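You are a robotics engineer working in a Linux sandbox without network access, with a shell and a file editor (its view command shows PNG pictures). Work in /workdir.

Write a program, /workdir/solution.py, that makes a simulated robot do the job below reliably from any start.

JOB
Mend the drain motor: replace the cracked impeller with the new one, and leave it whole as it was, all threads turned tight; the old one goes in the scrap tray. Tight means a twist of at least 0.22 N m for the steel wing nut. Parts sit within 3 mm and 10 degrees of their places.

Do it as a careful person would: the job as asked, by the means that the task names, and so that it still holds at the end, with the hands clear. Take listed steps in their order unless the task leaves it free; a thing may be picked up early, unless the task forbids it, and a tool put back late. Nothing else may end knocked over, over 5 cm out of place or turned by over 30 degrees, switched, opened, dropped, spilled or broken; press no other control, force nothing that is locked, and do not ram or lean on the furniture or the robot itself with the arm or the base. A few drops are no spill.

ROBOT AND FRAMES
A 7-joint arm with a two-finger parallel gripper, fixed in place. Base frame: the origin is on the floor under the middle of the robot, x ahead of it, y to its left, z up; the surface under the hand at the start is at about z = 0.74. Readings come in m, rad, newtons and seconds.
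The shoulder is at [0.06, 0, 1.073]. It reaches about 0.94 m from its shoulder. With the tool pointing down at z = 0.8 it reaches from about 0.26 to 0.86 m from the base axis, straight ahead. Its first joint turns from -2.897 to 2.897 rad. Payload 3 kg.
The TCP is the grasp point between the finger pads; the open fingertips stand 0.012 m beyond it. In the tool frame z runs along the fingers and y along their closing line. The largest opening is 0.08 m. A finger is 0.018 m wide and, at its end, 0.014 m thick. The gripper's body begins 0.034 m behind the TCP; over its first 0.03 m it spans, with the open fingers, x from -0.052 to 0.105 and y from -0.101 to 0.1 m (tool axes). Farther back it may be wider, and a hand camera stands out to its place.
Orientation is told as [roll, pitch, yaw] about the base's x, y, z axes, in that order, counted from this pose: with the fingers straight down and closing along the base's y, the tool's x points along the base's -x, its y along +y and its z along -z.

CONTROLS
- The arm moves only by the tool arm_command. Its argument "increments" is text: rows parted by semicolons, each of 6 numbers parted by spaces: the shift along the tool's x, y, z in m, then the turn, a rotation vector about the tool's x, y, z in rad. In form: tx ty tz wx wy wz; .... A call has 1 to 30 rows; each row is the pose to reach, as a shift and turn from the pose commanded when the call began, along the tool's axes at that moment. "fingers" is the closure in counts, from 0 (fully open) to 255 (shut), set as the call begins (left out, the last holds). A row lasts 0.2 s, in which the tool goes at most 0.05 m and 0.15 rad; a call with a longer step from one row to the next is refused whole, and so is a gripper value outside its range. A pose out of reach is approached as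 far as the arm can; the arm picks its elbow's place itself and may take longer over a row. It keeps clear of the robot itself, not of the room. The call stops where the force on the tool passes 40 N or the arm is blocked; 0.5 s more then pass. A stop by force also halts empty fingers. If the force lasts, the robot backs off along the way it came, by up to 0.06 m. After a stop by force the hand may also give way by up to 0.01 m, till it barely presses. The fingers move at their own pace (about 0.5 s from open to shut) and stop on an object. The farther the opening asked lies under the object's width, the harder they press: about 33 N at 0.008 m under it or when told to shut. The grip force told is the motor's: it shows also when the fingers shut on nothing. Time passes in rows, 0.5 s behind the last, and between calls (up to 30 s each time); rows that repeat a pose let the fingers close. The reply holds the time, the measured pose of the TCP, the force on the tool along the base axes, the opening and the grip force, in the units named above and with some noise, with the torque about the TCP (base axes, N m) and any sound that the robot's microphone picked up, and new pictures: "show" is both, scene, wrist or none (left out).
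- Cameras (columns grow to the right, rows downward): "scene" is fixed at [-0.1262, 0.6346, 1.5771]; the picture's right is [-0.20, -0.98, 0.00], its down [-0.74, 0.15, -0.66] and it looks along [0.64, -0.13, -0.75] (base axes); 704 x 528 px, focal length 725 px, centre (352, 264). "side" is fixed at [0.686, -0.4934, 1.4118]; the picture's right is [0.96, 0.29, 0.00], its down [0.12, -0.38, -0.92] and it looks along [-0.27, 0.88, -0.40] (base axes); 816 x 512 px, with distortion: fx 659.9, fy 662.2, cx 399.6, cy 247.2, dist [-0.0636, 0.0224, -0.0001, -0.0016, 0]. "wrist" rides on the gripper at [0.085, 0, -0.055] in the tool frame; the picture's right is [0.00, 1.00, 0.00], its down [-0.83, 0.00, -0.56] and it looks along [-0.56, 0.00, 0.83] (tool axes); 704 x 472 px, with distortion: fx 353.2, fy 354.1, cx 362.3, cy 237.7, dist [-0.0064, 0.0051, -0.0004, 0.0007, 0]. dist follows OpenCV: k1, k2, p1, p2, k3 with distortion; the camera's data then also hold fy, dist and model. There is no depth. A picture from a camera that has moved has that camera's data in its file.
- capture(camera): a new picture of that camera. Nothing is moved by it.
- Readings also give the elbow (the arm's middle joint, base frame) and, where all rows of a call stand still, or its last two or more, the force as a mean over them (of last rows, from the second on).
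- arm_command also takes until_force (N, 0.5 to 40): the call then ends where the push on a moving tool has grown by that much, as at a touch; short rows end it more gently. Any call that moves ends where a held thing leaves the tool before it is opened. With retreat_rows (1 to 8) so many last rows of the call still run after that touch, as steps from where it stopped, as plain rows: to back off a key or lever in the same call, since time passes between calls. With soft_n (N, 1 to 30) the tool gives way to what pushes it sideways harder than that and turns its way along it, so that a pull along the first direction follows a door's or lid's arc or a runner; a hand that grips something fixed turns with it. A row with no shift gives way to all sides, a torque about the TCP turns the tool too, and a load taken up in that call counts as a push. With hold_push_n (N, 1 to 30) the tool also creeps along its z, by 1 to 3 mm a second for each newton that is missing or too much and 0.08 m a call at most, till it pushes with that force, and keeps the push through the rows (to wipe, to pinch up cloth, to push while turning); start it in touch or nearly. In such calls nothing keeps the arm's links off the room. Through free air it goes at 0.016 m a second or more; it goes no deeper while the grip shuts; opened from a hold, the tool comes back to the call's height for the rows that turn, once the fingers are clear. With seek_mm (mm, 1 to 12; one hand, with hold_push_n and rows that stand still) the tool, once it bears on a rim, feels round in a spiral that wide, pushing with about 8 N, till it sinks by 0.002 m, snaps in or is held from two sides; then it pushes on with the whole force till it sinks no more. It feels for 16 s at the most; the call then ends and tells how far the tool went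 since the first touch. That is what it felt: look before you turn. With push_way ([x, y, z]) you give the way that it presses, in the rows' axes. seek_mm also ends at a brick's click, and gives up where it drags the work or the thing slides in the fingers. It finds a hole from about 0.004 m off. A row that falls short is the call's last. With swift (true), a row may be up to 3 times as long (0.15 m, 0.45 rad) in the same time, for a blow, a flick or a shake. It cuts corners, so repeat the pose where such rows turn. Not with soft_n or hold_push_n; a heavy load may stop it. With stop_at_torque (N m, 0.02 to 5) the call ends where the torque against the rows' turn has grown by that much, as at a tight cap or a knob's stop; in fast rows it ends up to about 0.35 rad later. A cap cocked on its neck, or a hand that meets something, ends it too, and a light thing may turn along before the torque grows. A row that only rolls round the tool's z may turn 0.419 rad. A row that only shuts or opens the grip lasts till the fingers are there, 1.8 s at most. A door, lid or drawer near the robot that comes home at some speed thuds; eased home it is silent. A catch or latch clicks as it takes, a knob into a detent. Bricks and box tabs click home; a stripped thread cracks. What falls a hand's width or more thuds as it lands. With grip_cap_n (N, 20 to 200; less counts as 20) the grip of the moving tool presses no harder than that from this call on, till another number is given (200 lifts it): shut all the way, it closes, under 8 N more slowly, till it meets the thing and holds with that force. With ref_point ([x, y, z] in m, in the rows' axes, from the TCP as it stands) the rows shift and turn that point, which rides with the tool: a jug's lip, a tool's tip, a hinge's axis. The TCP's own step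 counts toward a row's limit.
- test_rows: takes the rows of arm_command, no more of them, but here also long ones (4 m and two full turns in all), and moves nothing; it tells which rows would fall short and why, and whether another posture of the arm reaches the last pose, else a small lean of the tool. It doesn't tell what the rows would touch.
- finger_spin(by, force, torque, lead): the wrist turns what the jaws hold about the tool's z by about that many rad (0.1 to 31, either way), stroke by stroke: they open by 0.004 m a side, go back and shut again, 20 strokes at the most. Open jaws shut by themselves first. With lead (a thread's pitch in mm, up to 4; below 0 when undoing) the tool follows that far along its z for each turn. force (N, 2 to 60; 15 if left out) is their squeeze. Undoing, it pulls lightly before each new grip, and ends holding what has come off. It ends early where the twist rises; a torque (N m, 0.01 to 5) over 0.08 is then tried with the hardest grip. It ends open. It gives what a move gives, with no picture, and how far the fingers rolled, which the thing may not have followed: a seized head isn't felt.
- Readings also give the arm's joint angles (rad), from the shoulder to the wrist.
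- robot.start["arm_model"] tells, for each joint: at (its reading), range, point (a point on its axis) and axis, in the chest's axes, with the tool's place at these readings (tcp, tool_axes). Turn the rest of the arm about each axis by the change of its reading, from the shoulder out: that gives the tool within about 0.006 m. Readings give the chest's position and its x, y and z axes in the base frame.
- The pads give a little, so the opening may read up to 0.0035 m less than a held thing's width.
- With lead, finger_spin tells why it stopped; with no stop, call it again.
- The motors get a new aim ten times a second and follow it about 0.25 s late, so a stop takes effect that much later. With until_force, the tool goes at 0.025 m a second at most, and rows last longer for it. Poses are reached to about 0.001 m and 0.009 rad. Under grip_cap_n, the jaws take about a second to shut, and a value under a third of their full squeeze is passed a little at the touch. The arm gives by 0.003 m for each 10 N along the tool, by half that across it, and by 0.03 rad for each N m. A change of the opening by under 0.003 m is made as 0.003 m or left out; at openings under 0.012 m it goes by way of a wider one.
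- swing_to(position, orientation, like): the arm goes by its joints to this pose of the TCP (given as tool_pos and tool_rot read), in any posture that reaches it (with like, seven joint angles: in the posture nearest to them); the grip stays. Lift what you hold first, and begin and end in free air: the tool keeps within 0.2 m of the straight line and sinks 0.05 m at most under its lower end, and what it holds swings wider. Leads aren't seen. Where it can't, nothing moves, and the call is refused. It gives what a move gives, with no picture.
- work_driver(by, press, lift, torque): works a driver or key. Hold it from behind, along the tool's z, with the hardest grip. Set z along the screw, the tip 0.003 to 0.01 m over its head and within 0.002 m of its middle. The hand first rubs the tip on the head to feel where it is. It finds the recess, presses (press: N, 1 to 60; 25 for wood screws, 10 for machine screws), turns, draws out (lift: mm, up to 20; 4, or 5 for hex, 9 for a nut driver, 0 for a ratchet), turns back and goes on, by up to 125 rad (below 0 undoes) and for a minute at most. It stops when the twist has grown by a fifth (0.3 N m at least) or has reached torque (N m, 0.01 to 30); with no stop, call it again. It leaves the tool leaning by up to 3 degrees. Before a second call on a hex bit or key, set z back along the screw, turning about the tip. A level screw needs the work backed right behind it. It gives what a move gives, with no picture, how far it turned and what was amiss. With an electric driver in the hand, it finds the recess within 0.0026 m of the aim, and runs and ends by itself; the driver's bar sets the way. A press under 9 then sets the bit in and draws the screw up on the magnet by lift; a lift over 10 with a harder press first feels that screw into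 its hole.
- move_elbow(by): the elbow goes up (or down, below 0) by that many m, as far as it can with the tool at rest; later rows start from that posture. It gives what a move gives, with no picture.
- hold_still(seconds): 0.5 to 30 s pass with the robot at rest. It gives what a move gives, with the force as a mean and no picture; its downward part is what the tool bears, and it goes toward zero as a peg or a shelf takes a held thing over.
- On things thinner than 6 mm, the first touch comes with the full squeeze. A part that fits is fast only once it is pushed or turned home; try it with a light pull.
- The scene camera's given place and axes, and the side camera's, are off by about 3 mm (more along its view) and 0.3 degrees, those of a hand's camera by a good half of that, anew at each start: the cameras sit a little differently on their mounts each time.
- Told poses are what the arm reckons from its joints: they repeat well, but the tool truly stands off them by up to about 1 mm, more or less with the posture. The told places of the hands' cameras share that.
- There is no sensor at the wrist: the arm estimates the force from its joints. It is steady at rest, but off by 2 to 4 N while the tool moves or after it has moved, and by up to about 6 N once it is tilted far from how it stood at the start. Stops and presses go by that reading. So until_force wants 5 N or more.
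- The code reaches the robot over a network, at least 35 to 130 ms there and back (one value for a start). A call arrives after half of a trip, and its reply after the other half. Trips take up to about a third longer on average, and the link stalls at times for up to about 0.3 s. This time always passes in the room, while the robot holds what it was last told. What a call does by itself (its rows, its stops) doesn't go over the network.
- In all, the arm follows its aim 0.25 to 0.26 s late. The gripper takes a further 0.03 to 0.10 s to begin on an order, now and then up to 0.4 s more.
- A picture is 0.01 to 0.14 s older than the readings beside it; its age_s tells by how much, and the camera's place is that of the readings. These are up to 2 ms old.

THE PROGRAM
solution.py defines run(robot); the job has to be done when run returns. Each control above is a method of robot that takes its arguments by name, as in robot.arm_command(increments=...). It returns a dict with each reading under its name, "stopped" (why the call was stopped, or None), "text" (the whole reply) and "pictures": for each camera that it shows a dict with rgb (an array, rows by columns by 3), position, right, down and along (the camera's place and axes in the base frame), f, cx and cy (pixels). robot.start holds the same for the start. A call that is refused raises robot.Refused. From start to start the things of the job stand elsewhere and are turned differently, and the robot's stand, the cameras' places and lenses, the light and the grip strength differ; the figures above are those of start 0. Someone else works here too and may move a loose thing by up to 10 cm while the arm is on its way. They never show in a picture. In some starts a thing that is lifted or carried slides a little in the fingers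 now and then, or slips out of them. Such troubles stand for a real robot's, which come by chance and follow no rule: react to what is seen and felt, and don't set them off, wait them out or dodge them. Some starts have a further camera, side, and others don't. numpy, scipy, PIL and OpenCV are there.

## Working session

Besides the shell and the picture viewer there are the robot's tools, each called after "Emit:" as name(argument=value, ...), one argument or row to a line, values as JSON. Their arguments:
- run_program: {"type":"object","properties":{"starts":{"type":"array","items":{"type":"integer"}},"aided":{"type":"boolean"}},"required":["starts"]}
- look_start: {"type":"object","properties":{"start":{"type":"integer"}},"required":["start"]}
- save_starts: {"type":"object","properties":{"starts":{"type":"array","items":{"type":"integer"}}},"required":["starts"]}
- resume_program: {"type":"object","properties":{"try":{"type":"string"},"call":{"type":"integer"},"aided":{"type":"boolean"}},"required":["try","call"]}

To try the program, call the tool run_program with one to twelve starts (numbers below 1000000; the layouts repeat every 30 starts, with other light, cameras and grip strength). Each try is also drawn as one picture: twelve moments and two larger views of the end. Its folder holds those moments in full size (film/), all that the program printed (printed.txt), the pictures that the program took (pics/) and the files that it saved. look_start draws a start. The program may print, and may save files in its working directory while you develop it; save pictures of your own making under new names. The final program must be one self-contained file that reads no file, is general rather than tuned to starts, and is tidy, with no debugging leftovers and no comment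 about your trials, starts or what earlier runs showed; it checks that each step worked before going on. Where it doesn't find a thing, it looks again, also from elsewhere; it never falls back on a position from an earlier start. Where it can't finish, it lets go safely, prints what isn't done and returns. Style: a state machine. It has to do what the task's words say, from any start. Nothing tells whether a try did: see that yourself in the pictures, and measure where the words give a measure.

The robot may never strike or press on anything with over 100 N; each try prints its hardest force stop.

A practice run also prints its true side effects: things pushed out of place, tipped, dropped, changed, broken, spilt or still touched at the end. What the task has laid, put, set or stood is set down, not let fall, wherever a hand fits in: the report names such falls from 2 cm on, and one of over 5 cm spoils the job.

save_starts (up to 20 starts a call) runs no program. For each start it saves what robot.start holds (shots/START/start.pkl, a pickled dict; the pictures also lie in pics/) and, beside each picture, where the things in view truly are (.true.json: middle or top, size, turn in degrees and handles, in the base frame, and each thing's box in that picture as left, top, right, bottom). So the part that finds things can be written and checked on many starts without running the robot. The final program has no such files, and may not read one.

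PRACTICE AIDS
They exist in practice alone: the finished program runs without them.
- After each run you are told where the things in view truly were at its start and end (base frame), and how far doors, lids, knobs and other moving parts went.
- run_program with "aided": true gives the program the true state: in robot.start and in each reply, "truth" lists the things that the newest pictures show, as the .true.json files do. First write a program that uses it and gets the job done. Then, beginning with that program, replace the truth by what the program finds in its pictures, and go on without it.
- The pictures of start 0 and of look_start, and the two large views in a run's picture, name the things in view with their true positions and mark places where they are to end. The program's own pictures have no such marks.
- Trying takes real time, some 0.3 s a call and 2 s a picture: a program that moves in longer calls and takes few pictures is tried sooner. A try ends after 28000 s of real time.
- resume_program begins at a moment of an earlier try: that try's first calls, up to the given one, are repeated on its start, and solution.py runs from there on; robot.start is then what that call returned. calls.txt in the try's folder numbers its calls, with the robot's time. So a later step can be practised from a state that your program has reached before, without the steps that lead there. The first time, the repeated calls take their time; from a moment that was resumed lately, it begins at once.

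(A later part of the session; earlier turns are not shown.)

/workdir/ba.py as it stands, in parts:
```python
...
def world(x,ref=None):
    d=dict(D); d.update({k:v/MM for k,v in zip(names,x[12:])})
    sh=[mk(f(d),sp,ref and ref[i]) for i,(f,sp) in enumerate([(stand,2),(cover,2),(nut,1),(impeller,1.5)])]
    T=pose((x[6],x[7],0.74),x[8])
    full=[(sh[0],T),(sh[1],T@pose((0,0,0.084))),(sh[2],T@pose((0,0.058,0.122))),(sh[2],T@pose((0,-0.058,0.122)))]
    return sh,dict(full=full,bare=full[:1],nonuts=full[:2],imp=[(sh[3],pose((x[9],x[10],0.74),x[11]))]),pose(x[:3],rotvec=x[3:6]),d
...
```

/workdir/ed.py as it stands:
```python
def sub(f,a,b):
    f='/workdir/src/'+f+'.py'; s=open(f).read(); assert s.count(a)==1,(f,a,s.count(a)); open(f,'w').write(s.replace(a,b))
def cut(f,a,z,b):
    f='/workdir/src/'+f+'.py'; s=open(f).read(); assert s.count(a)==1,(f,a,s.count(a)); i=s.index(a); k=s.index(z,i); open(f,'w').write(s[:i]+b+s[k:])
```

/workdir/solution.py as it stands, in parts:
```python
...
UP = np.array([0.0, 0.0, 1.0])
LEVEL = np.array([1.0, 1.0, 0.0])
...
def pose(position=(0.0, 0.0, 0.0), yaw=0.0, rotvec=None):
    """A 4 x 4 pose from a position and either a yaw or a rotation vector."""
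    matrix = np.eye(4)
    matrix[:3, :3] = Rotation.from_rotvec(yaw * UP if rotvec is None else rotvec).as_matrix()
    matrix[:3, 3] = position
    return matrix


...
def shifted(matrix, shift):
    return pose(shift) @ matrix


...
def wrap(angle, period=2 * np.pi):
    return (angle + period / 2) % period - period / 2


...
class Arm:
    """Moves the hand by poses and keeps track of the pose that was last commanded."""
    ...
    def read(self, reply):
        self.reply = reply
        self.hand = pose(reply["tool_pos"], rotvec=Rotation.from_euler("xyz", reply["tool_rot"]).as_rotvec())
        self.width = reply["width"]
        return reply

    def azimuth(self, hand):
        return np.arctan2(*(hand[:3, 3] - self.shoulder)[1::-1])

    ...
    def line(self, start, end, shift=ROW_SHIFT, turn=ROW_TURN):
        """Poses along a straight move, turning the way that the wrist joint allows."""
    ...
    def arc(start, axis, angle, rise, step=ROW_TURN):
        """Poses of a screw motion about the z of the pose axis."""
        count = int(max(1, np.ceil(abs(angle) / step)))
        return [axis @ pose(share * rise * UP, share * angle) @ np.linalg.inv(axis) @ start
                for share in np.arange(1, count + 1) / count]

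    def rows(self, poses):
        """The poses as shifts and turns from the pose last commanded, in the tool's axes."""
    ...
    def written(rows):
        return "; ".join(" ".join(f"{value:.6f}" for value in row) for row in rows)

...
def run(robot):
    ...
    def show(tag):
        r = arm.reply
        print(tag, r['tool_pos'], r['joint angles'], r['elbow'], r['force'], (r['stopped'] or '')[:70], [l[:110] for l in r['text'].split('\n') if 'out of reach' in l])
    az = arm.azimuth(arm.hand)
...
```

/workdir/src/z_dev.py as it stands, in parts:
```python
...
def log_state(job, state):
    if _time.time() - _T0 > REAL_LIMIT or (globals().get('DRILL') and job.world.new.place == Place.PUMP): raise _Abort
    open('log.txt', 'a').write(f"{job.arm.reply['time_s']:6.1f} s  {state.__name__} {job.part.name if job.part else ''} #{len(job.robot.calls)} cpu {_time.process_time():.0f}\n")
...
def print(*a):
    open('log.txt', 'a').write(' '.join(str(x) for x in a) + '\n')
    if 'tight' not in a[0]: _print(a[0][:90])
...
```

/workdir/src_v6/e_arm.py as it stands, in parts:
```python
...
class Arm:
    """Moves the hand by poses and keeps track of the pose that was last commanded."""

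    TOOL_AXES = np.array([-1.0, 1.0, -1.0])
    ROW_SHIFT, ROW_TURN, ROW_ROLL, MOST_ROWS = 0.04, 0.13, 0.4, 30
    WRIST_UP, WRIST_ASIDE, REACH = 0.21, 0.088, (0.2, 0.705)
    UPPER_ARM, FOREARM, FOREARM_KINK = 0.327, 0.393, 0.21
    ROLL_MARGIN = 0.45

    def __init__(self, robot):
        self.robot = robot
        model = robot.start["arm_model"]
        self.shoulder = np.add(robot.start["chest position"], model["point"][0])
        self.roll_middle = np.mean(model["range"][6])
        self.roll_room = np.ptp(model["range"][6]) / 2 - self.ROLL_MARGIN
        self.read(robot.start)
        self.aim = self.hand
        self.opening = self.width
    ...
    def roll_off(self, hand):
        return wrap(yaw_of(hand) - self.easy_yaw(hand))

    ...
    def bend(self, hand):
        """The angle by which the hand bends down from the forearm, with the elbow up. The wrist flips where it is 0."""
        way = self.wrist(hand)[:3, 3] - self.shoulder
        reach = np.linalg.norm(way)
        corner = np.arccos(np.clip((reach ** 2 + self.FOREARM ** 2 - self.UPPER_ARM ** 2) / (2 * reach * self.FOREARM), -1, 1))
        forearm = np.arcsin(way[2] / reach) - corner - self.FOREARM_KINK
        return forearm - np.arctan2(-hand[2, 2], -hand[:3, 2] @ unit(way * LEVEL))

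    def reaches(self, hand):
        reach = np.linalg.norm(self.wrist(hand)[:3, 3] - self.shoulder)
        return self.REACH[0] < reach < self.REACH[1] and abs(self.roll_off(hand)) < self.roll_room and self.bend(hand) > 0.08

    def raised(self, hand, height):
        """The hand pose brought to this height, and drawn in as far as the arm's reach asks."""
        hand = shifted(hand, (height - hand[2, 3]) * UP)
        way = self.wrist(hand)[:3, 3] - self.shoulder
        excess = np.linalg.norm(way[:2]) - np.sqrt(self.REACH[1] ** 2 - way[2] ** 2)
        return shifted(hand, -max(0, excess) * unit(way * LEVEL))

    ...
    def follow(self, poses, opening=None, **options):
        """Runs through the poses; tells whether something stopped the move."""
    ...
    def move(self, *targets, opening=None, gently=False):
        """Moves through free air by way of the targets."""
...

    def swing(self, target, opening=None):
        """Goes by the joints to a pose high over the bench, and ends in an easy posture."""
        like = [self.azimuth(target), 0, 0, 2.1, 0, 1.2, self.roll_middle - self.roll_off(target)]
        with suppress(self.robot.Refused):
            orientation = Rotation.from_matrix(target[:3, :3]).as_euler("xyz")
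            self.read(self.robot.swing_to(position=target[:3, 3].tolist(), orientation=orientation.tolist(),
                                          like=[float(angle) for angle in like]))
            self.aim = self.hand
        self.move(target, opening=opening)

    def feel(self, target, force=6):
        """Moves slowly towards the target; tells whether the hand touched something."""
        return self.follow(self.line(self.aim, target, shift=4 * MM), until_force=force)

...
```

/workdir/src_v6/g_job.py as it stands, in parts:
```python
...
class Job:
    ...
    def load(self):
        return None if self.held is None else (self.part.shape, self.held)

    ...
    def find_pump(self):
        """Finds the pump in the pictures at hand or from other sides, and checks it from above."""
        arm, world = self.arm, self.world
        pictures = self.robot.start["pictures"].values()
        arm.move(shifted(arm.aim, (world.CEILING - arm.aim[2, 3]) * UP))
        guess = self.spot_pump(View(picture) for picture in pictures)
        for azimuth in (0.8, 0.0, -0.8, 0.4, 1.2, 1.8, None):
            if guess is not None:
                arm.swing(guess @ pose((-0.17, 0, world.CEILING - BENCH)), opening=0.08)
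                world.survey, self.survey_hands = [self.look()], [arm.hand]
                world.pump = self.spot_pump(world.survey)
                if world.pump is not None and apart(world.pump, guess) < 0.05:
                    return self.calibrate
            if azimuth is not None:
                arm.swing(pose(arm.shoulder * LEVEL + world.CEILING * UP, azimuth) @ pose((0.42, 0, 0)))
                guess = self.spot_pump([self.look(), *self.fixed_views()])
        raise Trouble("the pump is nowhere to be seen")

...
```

Emit:
run_program(
  starts=[103,41,15,22],
)

```text
start 103: the program ran to its end; ended at 10 s after 9 calls; force stops 0; side effects: none; picture: runs/023_start103/film.png
truly, at the start (base frame, m): new impeller middle [0.383, 0.569, 0.754], turned -137.0 degrees; impeller cover middle [0.144, 0.646, 0.859], turned -45.0 degrees; steel wing nut middle [0.115, 0.699, 0.872], turned -45.0 degrees; steel wing nut middle [0.197, 0.617, 0.872], turned -45.0 degrees; scrap tray top [0.247, 0.489, 0.744], turned 61.0 degrees
truly, at the end (base frame, m): new impeller middle [0.383, 0.569, 0.754], turned -137.0 degrees; impeller cover middle [0.144, 0.646, 0.859], turned -45.0 degrees; steel wing nut middle [0.115, 0.699, 0.872], turned -45.0 degrees; steel wing nut middle [0.197, 0.617, 0.872], turned -45.0 degrees; scrap tray top [0.247, 0.489, 0.744], turned 61.0 degrees; scrap tray middle [0.247, 0.489, 0.754], turned 61.0 degrees
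az 2.1083565657335406
arc [-0.0101, 0.4326, 1.0978] [-0.115, -1.7, 0.951, 2.234, 1.269, 2.136, 1.122] [-0.25, 0.104, 1.0801] [1.9, -0.6, 0.2]  ["out of reach, approached as far as the arm can: row 7 (row 7: the arm would meet the robot's body; short by 0."]
arc [-0.0103, 0.4324, 1.0979] [-0.115, -1.698, 0.953, 2.234, 1.269, 2.136, 1.124] [-0.25, 0.1031, 1.0802] [1.6, -0.7, 0.3]  ["out of reach, approached as far as the arm can: row 1 (row 1: the arm would meet the robot's body; short by 0."]
arc [-0.0103, 0.4324, 1.0979] [-0.115, -1.698, 0.953, 2.234, 1.269, 2.136, 1.124] [-0.25, 0.1031, 1.0802] [1.4, -0.4, 0.2]  ["out of reach, approached as far as the arm can: row 1 (row 1: the arm would meet the robot's body; short by 0."]
arc [-0.0103, 0.4324, 1.0979] [-0.115, -1.698, 0.953, 2.234, 1.269, 2.136, 1.124] [-0.25, 0.1031, 1.0802] [1.5, -0.7, 0.3]  ["out of reach, approached as far as the arm can: row 1 (row 1: the arm would meet the robot's body; short by 0."]
arc [-0.0103, 0.4324, 1.0979] [-0.115, -1.698, 0.953, 2.234, 1.269, 2.136, 1.124] [-0.25, 0.1031, 1.0802] [1.5, -0.5, 0.3]  ["out of reach, approached as far as the arm can: row 1 (row 1: the arm would meet the robot's body; short by 0."]
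arc [-0.0103, 0.4324, 1.0979] [-0.115, -1.698, 0.953, 2.234, 1.269, 2.136, 1.124] [-0.25, 0.1031, 1.0802] [1.7, -0.7, 0.2]  ["out of reach, approached as far as the arm can: row 1 (row 1: the arm would meet the robot's body; short by 0."]
the hand did not arrive (out of reach) [-0.0101, 0.4324, 1.102] [-0.119, -1.691, 0.946, 2.225, 1.26, 2.138, 1.122] [-0.2489, 0.104, 1.083] [0.7, -0.2, -0.5]  ["out of reach, approached as far as the arm can: row 1 (row 1: the arm would meet the robot's body; short by 0."]
the hand did not arrive (out of reach) [-0.0098, 0.4336, 1.1031] [-0.12, -1.686, 0.946, 2.22, 1.26, 2.135, 1.107] [-0.2491, 0.105, 1.085] [0.3, -0.3, 0.2]  ["out of reach, approached as far as the arm can: row 1 (row 1: the arm would meet the robot's body; short by 0."]

start 41: the program ran to its end; ended at 7 s after 4 calls; force stops 0; side effects: none; picture: runs/023_start41/film.png
truly, at the start (base frame, m): new impeller middle [0.501, 0.524, 0.754], turned -5.0 degrees; impeller cover middle [0.215, 0.646, 0.859], turned -45.0 degrees; steel wing nut middle [0.185, 0.699, 0.872], turned -45.0 degrees; steel wing nut middle [0.267, 0.617, 0.872], turned -45.0 degrees; scrap tray top [0.331, 0.508, 0.744], turned -62.0 degrees
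truly, at the end (base frame, m): new impeller middle [0.501, 0.524, 0.754], turned -5.0 degrees; impeller cover middle [0.215, 0.646, 0.859], turned -45.0 degrees; steel wing nut middle [0.185, 0.699, 0.872], turned -45.0 degrees; steel wing nut middle [0.267, 0.617, 0.872], turned -45.0 degrees; scrap tray top [0.331, 0.508, 0.744], turned -62.0 degrees
az 2.0256540897857827
arc [0.1483, 0.5108, 1.0948] [1.159, -0.105, 0.232, 2.124, 0.03, 1.124, 2.004] [0.0611, 0.05, 1.396] [0.3, 0.7, 0.0]  []
up [0.1476, 0.5105, 1.151] [1.148, -0.138, 0.239, 2.018, 0.035, 1.26, 1.998] [0.057, 0.0409, 1.3971] [0.0, 1.2, 2.3]  []
swing [0.0312, 0.542, 1.1502] [1.419, -0.059, 0.197, 1.934, 0.019, 1.267, 0.831] [0.0531, 0.0639, 1.393] [1.2, -0.3, 0.6]  []

start 15: the program ran to its end; ended at 7 s after 4 calls; force stops 0; side effects: none; picture: runs/023_start15/film.png
truly, at the start (base frame, m): new impeller middle [0.358, 0.368, 0.754], turned 151.0 degrees; impeller cover middle [0.25, 0.611, 0.859], turned -45.0 degrees; steel wing nut middle [0.221, 0.663, 0.872], turned -45.0 degrees; steel wing nut middle [0.303, 0.581, 0.872], turned -45.0 degrees; scrap tray top [0.4, 0.557, 0.744], turned 89.0 degrees
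truly, at the end (base frame, m): new impeller middle [0.358, 0.368, 0.754], turned 151.0 degrees; impeller cover middle [0.25, 0.611, 0.859], turned -45.0 degrees; steel wing nut middle [0.221, 0.663, 0.872], turned -45.0 degrees; steel wing nut middle [0.303, 0.581, 0.872], turned -45.0 degrees; scrap tray top [0.4, 0.557, 0.744], turned 89.0 degrees
az 1.9530687931228785
arc [0.1406, 0.4664, 1.1431] [1.37, -0.269, 0.026, 2.176, 0.01, 1.234, 1.946] [0.057, -0.0041, 1.4] [-4.0, 1.0, -0.2]  []
up [0.1405, 0.4662, 1.15] [1.368, -0.271, 0.028, 2.162, 0.009, 1.251, 1.946] [0.057, -0.005, 1.4] [-1.6, -0.5, -1.8]  []
swing [0.0316, 0.5427, 1.1503] [1.504, -0.058, 0.117, 1.932, 0.007, 1.267, 0.84] [0.055, 0.064, 1.393] [-1.4, 1.4, -0.5]  []

start 22: the program ran to its end; ended at 6 s after 4 calls; force stops 0; side effects: none; picture: runs/023_start22/film.png
truly, at the start (base frame, m): new impeller middle [0.518, 0.596, 0.754], turned -91.0 degrees; impeller cover middle [0.25, 0.682, 0.859], turned -45.0 degrees; steel wing nut middle [0.221, 0.734, 0.872], turned -45.0 degrees; steel wing nut middle [0.303, 0.652, 0.872], turned -45.0 degrees; scrap tray top [0.407, 0.562, 0.744], turned 141.0 degrees
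truly, at the end (base frame, m): new impeller middle [0.518, 0.596, 0.754], turned -91.0 degrees; impeller cover middle [0.25, 0.682, 0.859], turned -45.0 degrees; steel wing nut middle [0.221, 0.734, 0.872], turned -45.0 degrees; steel wing nut middle [0.303, 0.652, 0.872], turned -45.0 degrees; scrap tray top [0.407, 0.562, 0.744], turned 141.0 degrees
az 1.8992378556993241
arc [0.1451, 0.4936, 1.1615] [0.764, -0.234, 0.579, 2.051, 0.131, 1.286, 1.794] [0.0239, 0.0289, 1.396] [0.8, -1.3, 0.8]  []
up [0.1451, 0.4935, 1.1498] [0.764, -0.23, 0.585, 2.079, 0.131, 1.255, 1.794] [0.0252, 0.029, 1.396] [1.1, 1.2, 0.6]  []
swing [0.0312, 0.5422, 1.1502] [1.548, -0.058, 0.075, 1.932, 0.005, 1.267, 0.841] [0.0549, 0.0639, 1.3928] [-0.5, -1.8, 1.0]  []
```

```bash
cd /workdir; cat > src/x_probe.py <<'E'

def run(robot):
    arm = Arm(robot)
    def show(tag):
        r = arm.reply
        print(tag, r['tool_pos'], r['joint angles'], r['elbow'], r['force'], (r['stopped'] or '')[:70], [l[:110] for l in r['text'].split('\n') if 'out of reach' in l])
    def test(tag, poses):
        print(tag, robot.test_rows(increments=arm.written(arm.rows(poses)))['text'][:400].replace('\n', ' | '))
    def tests():
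        az = arm.azimuth(arm.hand)
        test('arc', arm.arc(arm.aim, pose(arm.shoulder), 1.4 - az, 0.0, 0.06))
        for name, d in (('+x', (0.3, 0, 0)), ('+y', (0, 0.2, 0)), ('+xy', (0.25, 0.2, 0)), ('up', (0, 0, 0.2))):
            test(name, arm.line(arm.aim, shifted(arm.aim, np.array(d, float))))
    tests()
    for by in (0.03, 0.3, 0.3):
        try:
            arm.read(robot.move_elbow(by=by)); show('elbow'); print(arm.reply['text'][-500:] if by < 0.1 else '')
        except robot.Refused as e: print('refused', e)
    tests()
    target = pose((0.031, 0.542, 1.15), 0.78)
    try:
        arm.read(robot.swing_to(position=[0.031, 0.542, 1.15], orientation=[0, 0, 0.78], like=[1.62, 0, 0, 2.1, 0, 1.2, 0.84])); show('swing')
    except robot.Refused as e: print('refused', e)
E
cat src/{a_head,b_geom,e_arm,x_probe}.py > solution.py; python3 -m py_compile solution.py
```

```text
(no output)
```

Emit:
run_program(
  starts=[103],
)

```text
start 103: the program ran to its end; ended at 5 s after 14 calls; force stops 0; side effects: none; picture: runs/024_start103/film.png
truly, at the start (base frame, m): new impeller middle [0.383, 0.569, 0.754], turned -137.0 degrees; impeller cover middle [0.144, 0.646, 0.859], turned -45.0 degrees; steel wing nut middle [0.115, 0.699, 0.872], turned -45.0 degrees; steel wing nut middle [0.197, 0.617, 0.872], turned -45.0 degrees; scrap tray top [0.247, 0.489, 0.744], turned 61.0 degrees
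truly, at the end (base frame, m): new impeller middle [0.383, 0.569, 0.754], turned -137.0 degrees; impeller cover middle [0.144, 0.646, 0.859], turned -45.0 degrees; steel wing nut middle [0.115, 0.699, 0.872], turned -45.0 degrees; steel wing nut middle [0.197, 0.617, 0.872], turned -45.0 degrees; scrap tray top [0.247, 0.489, 0.744], turned 61.0 degrees
nother posture of the arm reaches the last pose)
+y would fall short: row 6 (row 6: the arm would meet the robot's body; short by 0.021 m and 0.0 rad; another posture of the arm reaches the last pose)
+xy would fall short: row 6, 7, 8, 9 (row 6: the arm would meet the robot's body; short by 0.012 m and 0.0 rad; another posture of the arm reaches the last pose)
up would fall short: row 4, 5 (row 4: the arm would meet the robot's body; short by 0.01 m and 0.0 rad; no clear posture reaches the last pose from here; it does with the tool turned by [0.0, -0.524, 0.0] rad about the base axes)
elbow [-0.1642, 0.3762, 1.0983] [1.005, -0.649, 0.946, 2.342, 0.541, 1.264, 1.662] [-0.0779, -0.0932, 1.3541] [-0.1, 0.0, -0.1]  ['out of reach, approached as far as the arm can: row 1']
time_s: 1.7
tool_pos: [-0.1642, 0.3762, 1.0983]
tool_rot: [0.0, 0.0, 0.0]
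force: [-0.1, 0.0, -0.1]
wrist_torque: [0.0, -0.01, 0.0]
width: 0.08
finger_force: 0.0
joint angles: [1.005, -0.649, 0.946, 2.342, 0.541, 1.264, 1.662]
elbow: [-0.0779, -0.0932, 1.3541]
out of reach, approached as far as the arm can: row 1
chest position: [-0.0, 0.0001, 1.0729]
chest axes: [[1.0, 0.0, 0.0], [0.0, 1.0, 0.0], [0.0, 0.0, 1.0]]
elbow [-0.1642, 0.3762, 1.0983] [1.005, -0.649, 0.946, 2.342, 0.541, 1.265, 1.662] [-0.0779, -0.0932, 1.3541] [0.1, 0.2, -0.3]  ['out of reach, approached as far as the arm can: row 1']

elbow [-0.1642, 0.3762, 1.0983] [1.005, -0.649, 0.946, 2.342, 0.541, 1.265, 1.662] [-0.0779, -0.0932, 1.3541] [0.1, -0.2, 0.1]  ['out of reach, approached as far as the arm can: row 1']

arc would fall short: row 7, 8, 9, 10, 11, 12 (row 7: the arm would meet the robot's body; short by 0.016 m and 0.035 rad; another posture of the arm reaches the last pose)
+x would fall short: row 3, 4, 5, 6, 7, 8 (row 3: the arm would meet the robot's body; short by 0.008 m and 0.0 rad; another posture of the arm reaches the last pose)
+y would fall short: row 6 (row 6: the arm would meet the robot's body; short by 0.021 m and 0.0 rad; another posture of the arm reaches the last pose)
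+xy would fall short: row 6, 7, 8, 9 (row 6: the arm would meet the robot's body; short by 0.012 m and 0.0 rad; another posture of the arm reaches the last pose)
up would fall short: row 4, 5 (row 4: the arm would meet the robot's body; short by 0.01 m and 0.0 rad; no clear posture reaches the last pose from here; it does with the tool turned by [0.0, -0.524, 0.0] rad about the base axes)
refused it found no way there; nothing moved
```

```bash
cd /workdir; cat > src/x_probe.py <<'E'

def run(robot):
    arm = Arm(robot)
    def show(tag):
        r = arm.reply
        print(tag, r['tool_pos'], r['joint angles'], r['elbow'], r['force'], (r['stopped'] or '')[:70], [l[:110] for l in r['text'].split('\n') if 'out of reach' in l])
    def go(az, r, z, like=True):
        p = arm.shoulder * LEVEL + [r * np.cos(az), r * np.sin(az), z]
        kw = dict(like=[az, -0.5, 0, 2.1, 0, 1.2, -0.78]) if like else {}
        try:
            arm.read(robot.swing_to(position=[float(v) for v in p], orientation=[0, 0, float(wrap(az + 0.78))], **kw)); show(f'swing {az} {r} {z} t={arm.reply["time_s"]}'); return True
        except robot.Refused as e: print('refused', az, r, z, e)
    go(2.85, 0.12, 1.4) or go(2.85, 0.4, 1.2) or go(2.85, 0.4, 1.2, False) or go(2.6, 0.5, 1.15, False)
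    go(1.2, 0.42, 1.15) or go(2.85, 0.12, 1.4) or go(2.85, 0.2, 1.35)
    go(1.2, 0.42, 1.15) or go(1.2, 0.12, 1.4)
    go(1.2, 0.42, 1.15)
E
cat src/{a_head,b_geom,e_arm,x_probe}.py > solution.py; python3 -m py_compile solution.py
```

```text
(no output)
```

Emit:
run_program(
  starts=[103],
)

```text
start 103: the program ran to its end; ended at 9 s after 4 calls; force stops 0; side effects: none; picture: runs/025_start103/film.png
truly, at the start (base frame, m): new impeller middle [0.383, 0.569, 0.754], turned -137.0 degrees; impeller cover middle [0.144, 0.646, 0.859], turned -45.0 degrees; steel wing nut middle [0.115, 0.699, 0.872], turned -45.0 degrees; steel wing nut middle [0.197, 0.617, 0.872], turned -45.0 degrees; scrap tray top [0.247, 0.489, 0.744], turned 61.0 degrees
truly, at the end (base frame, m): new impeller middle [0.383, 0.569, 0.754], turned -137.0 degrees; impeller cover middle [0.144, 0.646, 0.859], turned -45.0 degrees; steel wing nut middle [0.115, 0.699, 0.872], turned -45.0 degrees; steel wing nut middle [0.197, 0.617, 0.872], turned -45.0 degrees; scrap tray top [0.247, 0.489, 0.744], turned 61.0 degrees; scrap tray middle [0.247, 0.489, 0.754], turned 61.0 degrees
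swing 2.85 0.12 1.4 t=4.9 [-0.055, 0.0347, 1.3999] [2.082, -1.063, 0.143, 1.927, 0.168, 2.265, -1.368] [0.165, -0.212, 1.2981] [0.9, -1.6, 0.4]  []
swing 1.2 0.42 1.15 t=7.5 [0.2123, 0.3912, 1.1499] [1.178, -0.44, 0.017, 2.318, 0.01, 1.26, -0.787] [0.0361, -0.055, 1.3939] [1.1, 0.5, 0.3]  []
swing 1.2 0.42 1.15 t=8.4 [0.2122, 0.3911, 1.15] [1.178, -0.442, 0.019, 2.318, 0.009, 1.26, -0.789] [0.0361, -0.055, 1.3939] [1.2, 0.2, 0.3]  []
swing 1.2 0.42 1.15 t=9.2 [0.2122, 0.3911, 1.15] [1.178, -0.44, 0.019, 2.318, 0.009, 1.26, -0.789] [0.0361, -0.055, 1.3939] [1.4, 0.2, 0.3]  []
```

Emit:
save_starts(
  starts=[300,301,302,303,304,305,306,307,308,309,310,311,312,313,314,315,316,317,318,319],
)

```text
shots/300: start.pkl, pics/000_scene.true.json, pics/000_wrist.true.json, pics/000_side.true.json
shots/301: start.pkl, pics/000_scene.true.json, pics/000_wrist.true.json, pics/000_side.true.json
shots/302: start.pkl, pics/000_scene.true.json, pics/000_wrist.true.json, pics/000_side.true.json
shots/303: start.pkl, pics/000_scene.true.json, pics/000_wrist.true.json, pics/000_side.true.json
shots/304: start.pkl, pics/000_scene.true.json, pics/000_wrist.true.json, pics/000_side.true.json
shots/305: start.pkl, pics/000_scene.true.json, pics/000_wrist.true.json, pics/000_side.true.json
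shots/306: start.pkl, pics/000_scene.true.json, pics/000_wrist.true.json, pics/000_side.true.json
shots/307: start.pkl, pics/000_scene.true.json, pics/000_wrist.true.json, pics/000_side.true.json
shots/308: start.pkl, pics/000_scene.true.json, pics/000_wrist.true.json, pics/000_side.true.json
shots/309: start.pkl, pics/000_scene.true.json, pics/000_wrist.true.json, pics/000_side.true.json
shots/310: start.pkl, pics/000_scene.true.json, pics/000_wrist.true.json, pics/000_side.true.json
shots/311: start.pkl, pics/000_scene.true.json, pics/000_wrist.true.json, pics/000_side.true.json
shots/312: start.pkl, pics/000_scene.true.json, pics/000_wrist.true.json, pics/000_side.true.json
shots/313: start.pkl, pics/000_scene.true.json, pics/000_wrist.true.json, pics/000_side.true.json
shots/314: start.pkl, pics/000_scene.true.json, pics/000_wrist.true.json, pics/000_side.true.json
shots/315: start.pkl, pics/000_scene.true.json, pics/000_wrist.true.json, pics/000_side.true.json
shots/316: start.pkl, pics/000_scene.true.json, pics/000_wrist.true.json, pics/000_side.true.json
shots/317: start.pkl, pics/000_scene.true.json, pics/000_wrist.true.json, pics/000_side.true.json
shots/318: start.pkl, pics/000_scene.true.json, pics/000_wrist.true.json, pics/000_side.true.json
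shots/319: start.pkl, pics/000_scene.true.json, pics/000_wrist.true.json, pics/000_side.true.json
```

Emit:
save_starts(
  starts=[320,321,322,323,324,325,326,327,328,329,330,331,332,333,334,335,336,337,338,339],
)

```text
shots/320: start.pkl, pics/000_scene.true.json, pics/000_wrist.true.json, pics/000_side.true.json
shots/321: start.pkl, pics/000_scene.true.json, pics/000_wrist.true.json, pics/000_side.true.json
shots/322: start.pkl, pics/000_scene.true.json, pics/000_wrist.true.json, pics/000_side.true.json
shots/323: start.pkl, pics/000_scene.true.json, pics/000_wrist.true.json, pics/000_side.true.json
shots/324: start.pkl, pics/000_scene.true.json, pics/000_wrist.true.json, pics/000_side.true.json
shots/325: start.pkl, pics/000_scene.true.json, pics/000_wrist.true.json, pics/000_side.true.json
shots/326: start.pkl, pics/000_scene.true.json, pics/000_wrist.true.json, pics/000_side.true.json
shots/327: start.pkl, pics/000_scene.true.json, pics/000_wrist.true.json, pics/000_side.true.json
shots/328: start.pkl, pics/000_scene.true.json, pics/000_wrist.true.json, pics/000_side.true.json
shots/329: start.pkl, pics/000_scene.true.json, pics/000_wrist.true.json, pics/000_side.true.json
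shots/330: start.pkl, pics/000_scene.true.json, pics/000_wrist.true.json, pics/000_side.true.json
shots/331: start.pkl, pics/000_scene.true.json, pics/000_wrist.true.json, pics/000_side.true.json
shots/332: start.pkl, pics/000_scene.true.json, pics/000_wrist.true.json, pics/000_side.true.json
shots/333: start.pkl, pics/000_scene.true.json, pics/000_wrist.true.json, pics/000_side.true.json
shots/334: start.pkl, pics/000_scene.true.json, pics/000_wrist.true.json, pics/000_side.true.json
shots/335: start.pkl, pics/000_scene.true.json, pics/000_wrist.true.json, pics/000_side.true.json
shots/336: start.pkl, pics/000_scene.true.json, pics/000_wrist.true.json, pics/000_side.true.json
shots/337: start.pkl, pics/000_scene.true.json, pics/000_wrist.true.json, pics/000_side.true.json
shots/338: start.pkl, pics/000_scene.true.json, pics/000_wrist.true.json, pics/000_side.true.json
shots/339: start.pkl, pics/000_scene.true.json, pics/000_wrist.true.json, pics/000_side.true.json
```

Emit:
save_starts(
  starts=[340,341,342,343,344,345,346,347,348,349,350,351,352,353,354,355,356,357,358,359],
)

```text
shots/340: start.pkl, pics/000_scene.true.json, pics/000_wrist.true.json, pics/000_side.true.json
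shots/341: start.pkl, pics/000_scene.true.json, pics/000_wrist.true.json, pics/000_side.true.json
shots/342: start.pkl, pics/000_scene.true.json, pics/000_wrist.true.json, pics/000_side.true.json
shots/343: start.pkl, pics/000_scene.true.json, pics/000_wrist.true.json, pics/000_side.true.json
shots/344: start.pkl, pics/000_scene.true.json, pics/000_wrist.true.json, pics/000_side.true.json
shots/345: start.pkl, pics/000_scene.true.json, pics/000_wrist.true.json, pics/000_side.true.json
shots/346: start.pkl, pics/000_scene.true.json, pics/000_wrist.true.json, pics/000_side.true.json
shots/347: start.pkl, pics/000_scene.true.json, pics/000_wrist.true.json, pics/000_side.true.json
shots/348: start.pkl, pics/000_scene.true.json, pics/000_wrist.true.json, pics/000_side.true.json
shots/349: start.pkl, pics/000_scene.true.json, pics/000_wrist.true.json, pics/000_side.true.json
shots/350: start.pkl, pics/000_scene.true.json, pics/000_wrist.true.json, pics/000_side.true.json
shots/351: start.pkl, pics/000_scene.true.json, pics/000_wrist.true.json, pics/000_side.true.json
shots/352: start.pkl, pics/000_scene.true.json, pics/000_wrist.true.json, pics/000_side.true.json
shots/353: start.pkl, pics/000_scene.true.json, pics/000_wrist.true.json, pics/000_side.true.json
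shots/354: start.pkl, pics/000_scene.true.json, pics/000_wrist.true.json, pics/000_side.true.json
shots/355: start.pkl, pics/000_scene.true.json, pics/000_wrist.true.json, pics/000_side.true.json
shots/356: start.pkl, pics/000_scene.true.json, pics/000_wrist.true.json, pics/000_side.true.json
shots/357: start.pkl, pics/000_scene.true.json, pics/000_wrist.true.json, pics/000_side.true.json
shots/358: start.pkl, pics/000_scene.true.json, pics/000_wrist.true.json, pics/000_side.true.json
shots/359: start.pkl, pics/000_scene.true.json, pics/000_wrist.true.json, pics/000_side.true.json
```

Emit:
save_starts(
  starts=[360,361,362,363,364,365,366,367,368,369,370,371,372,373,374,375,376,377,378,379],
)

```text
shots/360: start.pkl, pics/000_scene.true.json, pics/000_wrist.true.json, pics/000_side.true.json
shots/361: start.pkl, pics/000_scene.true.json, pics/000_wrist.true.json, pics/000_side.true.json
shots/362: start.pkl, pics/000_scene.true.json, pics/000_wrist.true.json, pics/000_side.true.json
shots/363: start.pkl, pics/000_scene.true.json, pics/000_wrist.true.json, pics/000_side.true.json
shots/364: start.pkl, pics/000_scene.true.json, pics/000_wrist.true.json, pics/000_side.true.json
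shots/365: start.pkl, pics/000_scene.true.json, pics/000_wrist.true.json, pics/000_side.true.json
shots/366: start.pkl, pics/000_scene.true.json, pics/000_wrist.true.json, pics/000_side.true.json
shots/367: start.pkl, pics/000_scene.true.json, pics/000_wrist.true.json, pics/000_side.true.json
shots/368: start.pkl, pics/000_scene.true.json, pics/000_wrist.true.json, pics/000_side.true.json
shots/369: start.pkl, pics/000_scene.true.json, pics/000_wrist.true.json, pics/000_side.true.json
shots/370: start.pkl, pics/000_scene.true.json, pics/000_wrist.true.json, pics/000_side.true.json
shots/371: start.pkl, pics/000_scene.true.json, pics/000_wrist.true.json, pics/000_side.true.json
shots/372: start.pkl, pics/000_scene.true.json, pics/000_wrist.true.json, pics/000_side.true.json
shots/373: start.pkl, pics/000_scene.true.json, pics/000_wrist.true.json, pics/000_side.true.json
shots/374: start.pkl, pics/000_scene.true.json, pics/000_wrist.true.json, pics/000_side.true.json
shots/375: start.pkl, pics/000_scene.true.json, pics/000_wrist.true.json, pics/000_side.true.json
shots/376: start.pkl, pics/000_scene.true.json, pics/000_wrist.true.json, pics/000_side.true.json
shots/377: start.pkl, pics/000_scene.true.json, pics/000_wrist.true.json, pics/000_side.true.json
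shots/378: start.pkl, pics/000_scene.true.json, pics/000_wrist.true.json, pics/000_side.true.json
shots/379: start.pkl, pics/000_scene.true.json, pics/000_wrist.true.json, pics/000_side.true.json
```

Emit:
save_starts(
  starts=[380,381,382,383,384,385,386,387,388,389,390,391,392,393,394,395,396,397,398,399],
)

```text
shots/380: start.pkl, pics/000_scene.true.json, pics/000_wrist.true.json, pics/000_side.true.json
shots/381: start.pkl, pics/000_scene.true.json, pics/000_wrist.true.json, pics/000_side.true.json
shots/382: start.pkl, pics/000_scene.true.json, pics/000_wrist.true.json, pics/000_side.true.json
shots/383: start.pkl, pics/000_scene.true.json, pics/000_wrist.true.json, pics/000_side.true.json
shots/384: start.pkl, pics/000_scene.true.json, pics/000_wrist.true.json, pics/000_side.true.json
shots/385: start.pkl, pics/000_scene.true.json, pics/000_wrist.true.json, pics/000_side.true.json
shots/386: start.pkl, pics/000_scene.true.json, pics/000_wrist.true.json, pics/000_side.true.json
shots/387: start.pkl, pics/000_scene.true.json, pics/000_wrist.true.json, pics/000_side.true.json
shots/388: start.pkl, pics/000_scene.true.json, pics/000_wrist.true.json, pics/000_side.true.json
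shots/389: start.pkl, pics/000_scene.true.json, pics/000_wrist.true.json, pics/000_side.true.json
shots/390: start.pkl, pics/000_scene.true.json, pics/000_wrist.true.json, pics/000_side.true.json
shots/391: start.pkl, pics/000_scene.true.json, pics/000_wrist.true.json, pics/000_side.true.json
shots/392: start.pkl, pics/000_scene.true.json, pics/000_wrist.true.json, pics/000_side.true.json
shots/393: start.pkl, pics/000_scene.true.json, pics/000_wrist.true.json, pics/000_side.true.json
shots/394: start.pkl, pics/000_scene.true.json, pics/000_wrist.true.json, pics/000_side.true.json
shots/395: start.pkl, pics/000_scene.true.json, pics/000_wrist.true.json, pics/000_side.true.json
shots/396: start.pkl, pics/000_scene.true.json, pics/000_wrist.true.json, pics/000_side.true.json
shots/397: start.pkl, pics/000_scene.true.json, pics/000_wrist.true.json, pics/000_side.true.json
shots/398: start.pkl, pics/000_scene.true.json, pics/000_wrist.true.json, pics/000_side.true.json
shots/399: start.pkl, pics/000_scene.true.json, pics/000_wrist.true.json, pics/000_side.true.json
```

```bash
cd /workdir; cat > t43.py <<'E'
import pickle,glob,numpy as np,os,json
np.set_printoptions(suppress=True,linewidth=200,precision=2)
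rows=[]
for k in range(300,400):
    s=pickle.load(open(f'shots/{k}/start.pkl','rb')); p=np.array(s['tool_pos'])
    T=json.load(open(f'shots/{k}/pics/000_scene.true.json'))
    rows.append((np.arctan2(p[1],p[0]-.06),k,p,np.array(s['joint angles']),np.array(s['elbow']),s['tool_rot'],list(s['pictures']),s['width']))
rows.sort(key=lambda r:r[0])
for r in rows[:5]+rows[-14:]: print('%.2f'%r[0],*r[1:])
print('z',min(r[2][2] for r in rows),max(r[2][2] for r in rows), set(tuple(r[6]) for r in rows), set(r[7] for r in rows))
print('low elbow',[(r[1],r[3],r[4]) for r in rows if r[4][2]<1.355])
E
python3 t43.py
```

```text
-0.45 377 [ 0.43 -0.18  1.08] [-0.13 -0.43 -0.3   2.48 -0.14  1.07 -0.34] [-0.   -0.02  1.39] [-0.001, 0.0, 0.0] ['scene', 'wrist', 'side'] 0.0799
-0.26 383 [ 0.45 -0.11  1.08] [-0.24 -0.45 -0.02  2.51 -0.01  1.08 -0.26] [-0.    0.01  1.39] [0.0, 0.0, 0.0] ['scene', 'wrist', 'side'] 0.08
-0.21 350 [ 0.45 -0.08  1.11] [-0.17 -0.47 -0.03  2.45 -0.02  1.17 -0.2 ] [-0.01  0.01  1.39] [0.0, 0.002, 0.0] ['scene', 'wrist', 'side'] 0.0801
-0.19 380 [ 0.52 -0.09  1.16] [-0.16 -0.28 -0.03  2.14 -0.01  1.28 -0.18] [ 0.05 -0.    1.4 ] [0.0, 0.0, 0.0] ['scene', 'wrist', 'side'] 0.08
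-0.07 320 [ 0.51 -0.03  1.16] [-0.01 -0.35 -0.04  2.2  -0.02  1.29 -0.05] [ 0.03 -0.    1.4 ] [0.0, 0.0, -0.002] ['scene', 'wrist', 'side'] 0.0799
1.72 348 [-0.    0.44  1.12] [ 0.85 -0.51  0.76  2.31  0.36  1.24  1.42] [-0.05 -0.04  1.38] [-0.002, 0.0, 0.0] ['scene', 'wrist', 'side'] 0.0801
1.76 336 [-0.03  0.48  1.13] [ 0.67 -0.39  0.97  2.13  0.34  1.26  1.49] [-0.04  0.01  1.38] [0.0, 0.002, 0.0] ['scene', 'wrist', 'side'] 0.0801
1.76 358 [-0.02  0.41  1.16] [ 1.12 -0.53  0.53  2.29  0.27  1.33  1.52] [-0.02 -0.07  1.38] [-0.002, 0.002, 0.002] ['scene', 'wrist', 'side'] 0.0799
1.79 367 [-0.05  0.5   1.11] [ 0.65 -0.28  1.05  2.1   0.26  1.19  1.59] [-0.02  0.03  1.39] [0.0, 0.0, 0.0] ['scene', 'wrist', 'side'] 0.08
1.80 308 [-0.03  0.41  1.17] [ 1.21 -0.51  0.48  2.27  0.24  1.34  1.59] [-0.01 -0.07  1.38] [0.0, 0.002, -0.002] ['scene', 'wrist', 'side'] 0.08
1.84 342 [-0.04  0.38  1.1 ] [ 1.35 -0.56  0.43  2.5   0.24  1.18  1.63] [ 0.   -0.09  1.38] [0.0, -0.001, -0.002] ['scene', 'wrist', 'side'] 0.0799
1.84 360 [-0.07  0.48  1.17] [ 1.19 -0.25  0.59  2.04  0.14  1.31  1.72] [0.01 0.01 1.4 ] [-0.002, 0.0, 0.0] ['scene', 'wrist', 'side'] 0.0801
1.85 345 [-0.08  0.48  1.15] [ 1.   -0.28  0.77  2.08  0.2   1.27  1.69] [-0.01  0.01  1.39] [0.0, 0.0, 0.0] ['scene', 'wrist', 'side'] 0.0801
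1.87 327 [-0.07  0.42  1.14] [ 1.35 -0.42  0.46  2.27  0.19  1.25  1.71] [ 0.01 -0.05  1.39] [0.0, 0.0, 0.0] ['scene', 'wrist', 'side'] 0.0799
1.91 332 [-0.11  0.49  1.09] [ 1.14 -0.12  0.74  2.12  0.09  1.11  1.84] [0.02 0.04 1.39] [0.0, 0.0, 0.0] ['scene', 'wrist', 'side'] 0.0799
1.94 310 [-0.11  0.43  1.16] [ 1.64 -0.31  0.27  2.17  0.08  1.28  1.87] [ 0.04 -0.02  1.4 ] [0.0, 0.0, 0.0] ['scene', 'wrist', 'side'] 0.0799
1.94 302 [-0.13  0.49  1.1 ] [ 1.17 -0.12  0.75  2.1   0.09  1.13  1.87] [0.02 0.04 1.39] [0.0, 0.0, 0.002] ['scene', 'wrist', 'side'] 0.08
1.96 319 [-0.14  0.49  1.1 ] [ 1.15 -0.09  0.79  2.05  0.07  1.15  1.91] [0.02 0.05 1.39] [0.0, 0.0, 0.0] ['scene', 'wrist', 'side'] 0.08
2.16 373 [-0.18  0.37  1.15] [ 1.13 -0.61  0.85  2.25  0.46  1.35  1.78] [-0.05 -0.1   1.36] [-0.002, 0.002, -0.007] ['scene', 'wrist', 'side'] 0.08
z 1.0695 1.1781 {('scene', 'wrist', 'side')} {0.0799, 0.08, 0.0801, 0.0802}
low elbow []
```

```bash
cd /workdir; python3 - <<'E'
from ed import *
cut('src/e_arm.py','    def swing(self, target','    def feel(self','''    def try_swing(self, target):
        """Goes by the joints to a pose in free air, in an easy posture; tells whether the robot found a way."""
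        like = [self.azimuth(target), 0, 0, 2.1, 0, 1.2, self.roll_middle - self.roll_off(target)]
        orientation = Rotation.from_matrix(target[:3, :3]).as_euler("xyz")
        try:
            self.read(self.robot.swing_to(position=target[:3, 3].tolist(), orientation=orientation.tolist(),
                                          like=[float(angle) for angle in like]))
        except self.robot.Refused:
            return False
        self.aim = self.hand
        return not self.reply["stopped"]

    def swing(self, target, opening=None):
        """Goes to a pose high over the bench. If the camera mast is in the way, the arm folds over its shoulder first."""
        for azimuth in self.FOLDS:
            if self.try_swing(target):
                break
            self.try_swing(pose(self.shoulder, azimuth) @ pose((0.12, 0, 0.33), -self.roll_middle))
        self.move(target, opening=opening)

''')
sub('src/e_arm.py','''    ROLL_MARGIN = 0.45
''','''    ROLL_MARGIN = 0.45
    MAST_AZIMUTH, FOLDS = 1.9, (2.85, 2.2, 1.5, 0.8)
''')
sub('src/e_arm.py','''        return self.REACH[0] < reach < self.REACH[1] and abs(self.roll_off(hand)) < self.roll_room and self.bend(hand) > 0.08
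''','''        return (self.REACH[0] < reach < self.REACH[1] and self.azimuth(hand) < self.MAST_AZIMUTH
                and abs(self.roll_off(hand)) < self.roll_room and self.bend(hand) > 0.08)
''')
sub('src/g_job.py','''        arm.move(shifted(arm.aim, (world.CEILING - arm.aim[2, 3]) * UP))
        guess''','''        arm.follow(arm.line(arm.aim, arm.raised(arm.aim, world.CEILING)))
        guess''')
sub('src/g_job.py','(0.8, 0.0, -0.8, 0.4, 1.2, 1.8, None)','(0.8, 0.0, -0.8, 0.4, 1.2, 1.6, None)')
sub('src/z_dev.py',"    if _time.time() - _T0 > REAL_LIMIT or","    if state.__name__ == globals().get('STOP_AT') or _time.time() - _T0 > REAL_LIMIT or")
E
bash mk.sh; echo "STOP_AT = 'calibrate'" >> solution.py; sed -n 1,60p src/b_geom.py
```

```text
# ---------------------------------------------------------------- geometry

def pose(position=(0.0, 0.0, 0.0), yaw=0.0, rotvec=None):
    """A 4 x 4 pose from a position and either a yaw or a rotation vector."""
    matrix = np.eye(4)
    matrix[:3, :3] = Rotation.from_rotvec(yaw * UP if rotvec is None else rotvec).as_matrix()
    matrix[:3, 3] = position
    return matrix


def apply(matrix, points):
    return np.asarray(points) @ matrix[:3, :3].T + matrix[:3, 3]


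def shifted(matrix, shift):
    return pose(shift) @ matrix


def nudged(matrix, change):
    """The pose shifted by change[:3] and turned in place by change[3:], in base axes."""
    result = pose(rotvec=change[3:]) @ matrix
    result[:3, 3] = matrix[:3, 3] + change[:3]
    return result


def turn_of(matrix):
    return Rotation.from_matrix(matrix[:3, :3]).as_rotvec()


def yaw_of(matrix):
    return np.arctan2(matrix[1, 0], matrix[0, 0])


def tilt_of(matrix):
    return np.arccos(np.clip(matrix[2, 2], -1, 1))


def apart(first, second):
    """The level distance between two poses."""
    return np.linalg.norm(first[:2, 3] - second[:2, 3])


def turn_between(first, second):
    return np.linalg.norm(turn_of(first @ np.linalg.inv(second)))


def wrap(angle, period=2 * np.pi):
    return (angle + period / 2) % period - period / 2


def unit(vectors):
    return vectors / np.maximum(np.linalg.norm(vectors, axis=-1, keepdims=True), 1e-12)


def grid(centre, radius, step):
    """Level points in a circle round a centre."""
    line = np.arange(-np.floor(radius / step), np.floor(radius / step) + 1) * step
    points = np.stack(np.meshgrid(line, line, [0.0]), axis=-1).reshape(-1, 3)Traceback (most recent call last):
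  File "<stdin>", line 2, in <module>
  File "/workdir/ed.py", line 4, in cut
    f='/workdir/src/'+f+'.py'; s=open(f).read(); assert s.count(a)==1,(f,a,s.count(a)); i=s.index(a); k=s.index(z,i); open(f,'w').write(s[:i]+b+s[k:])
                                 ~~~~^^^
FileNotFoundError: [Errno 2] No such file or directory: '/workdir/src/src/e_arm.py.py'
```

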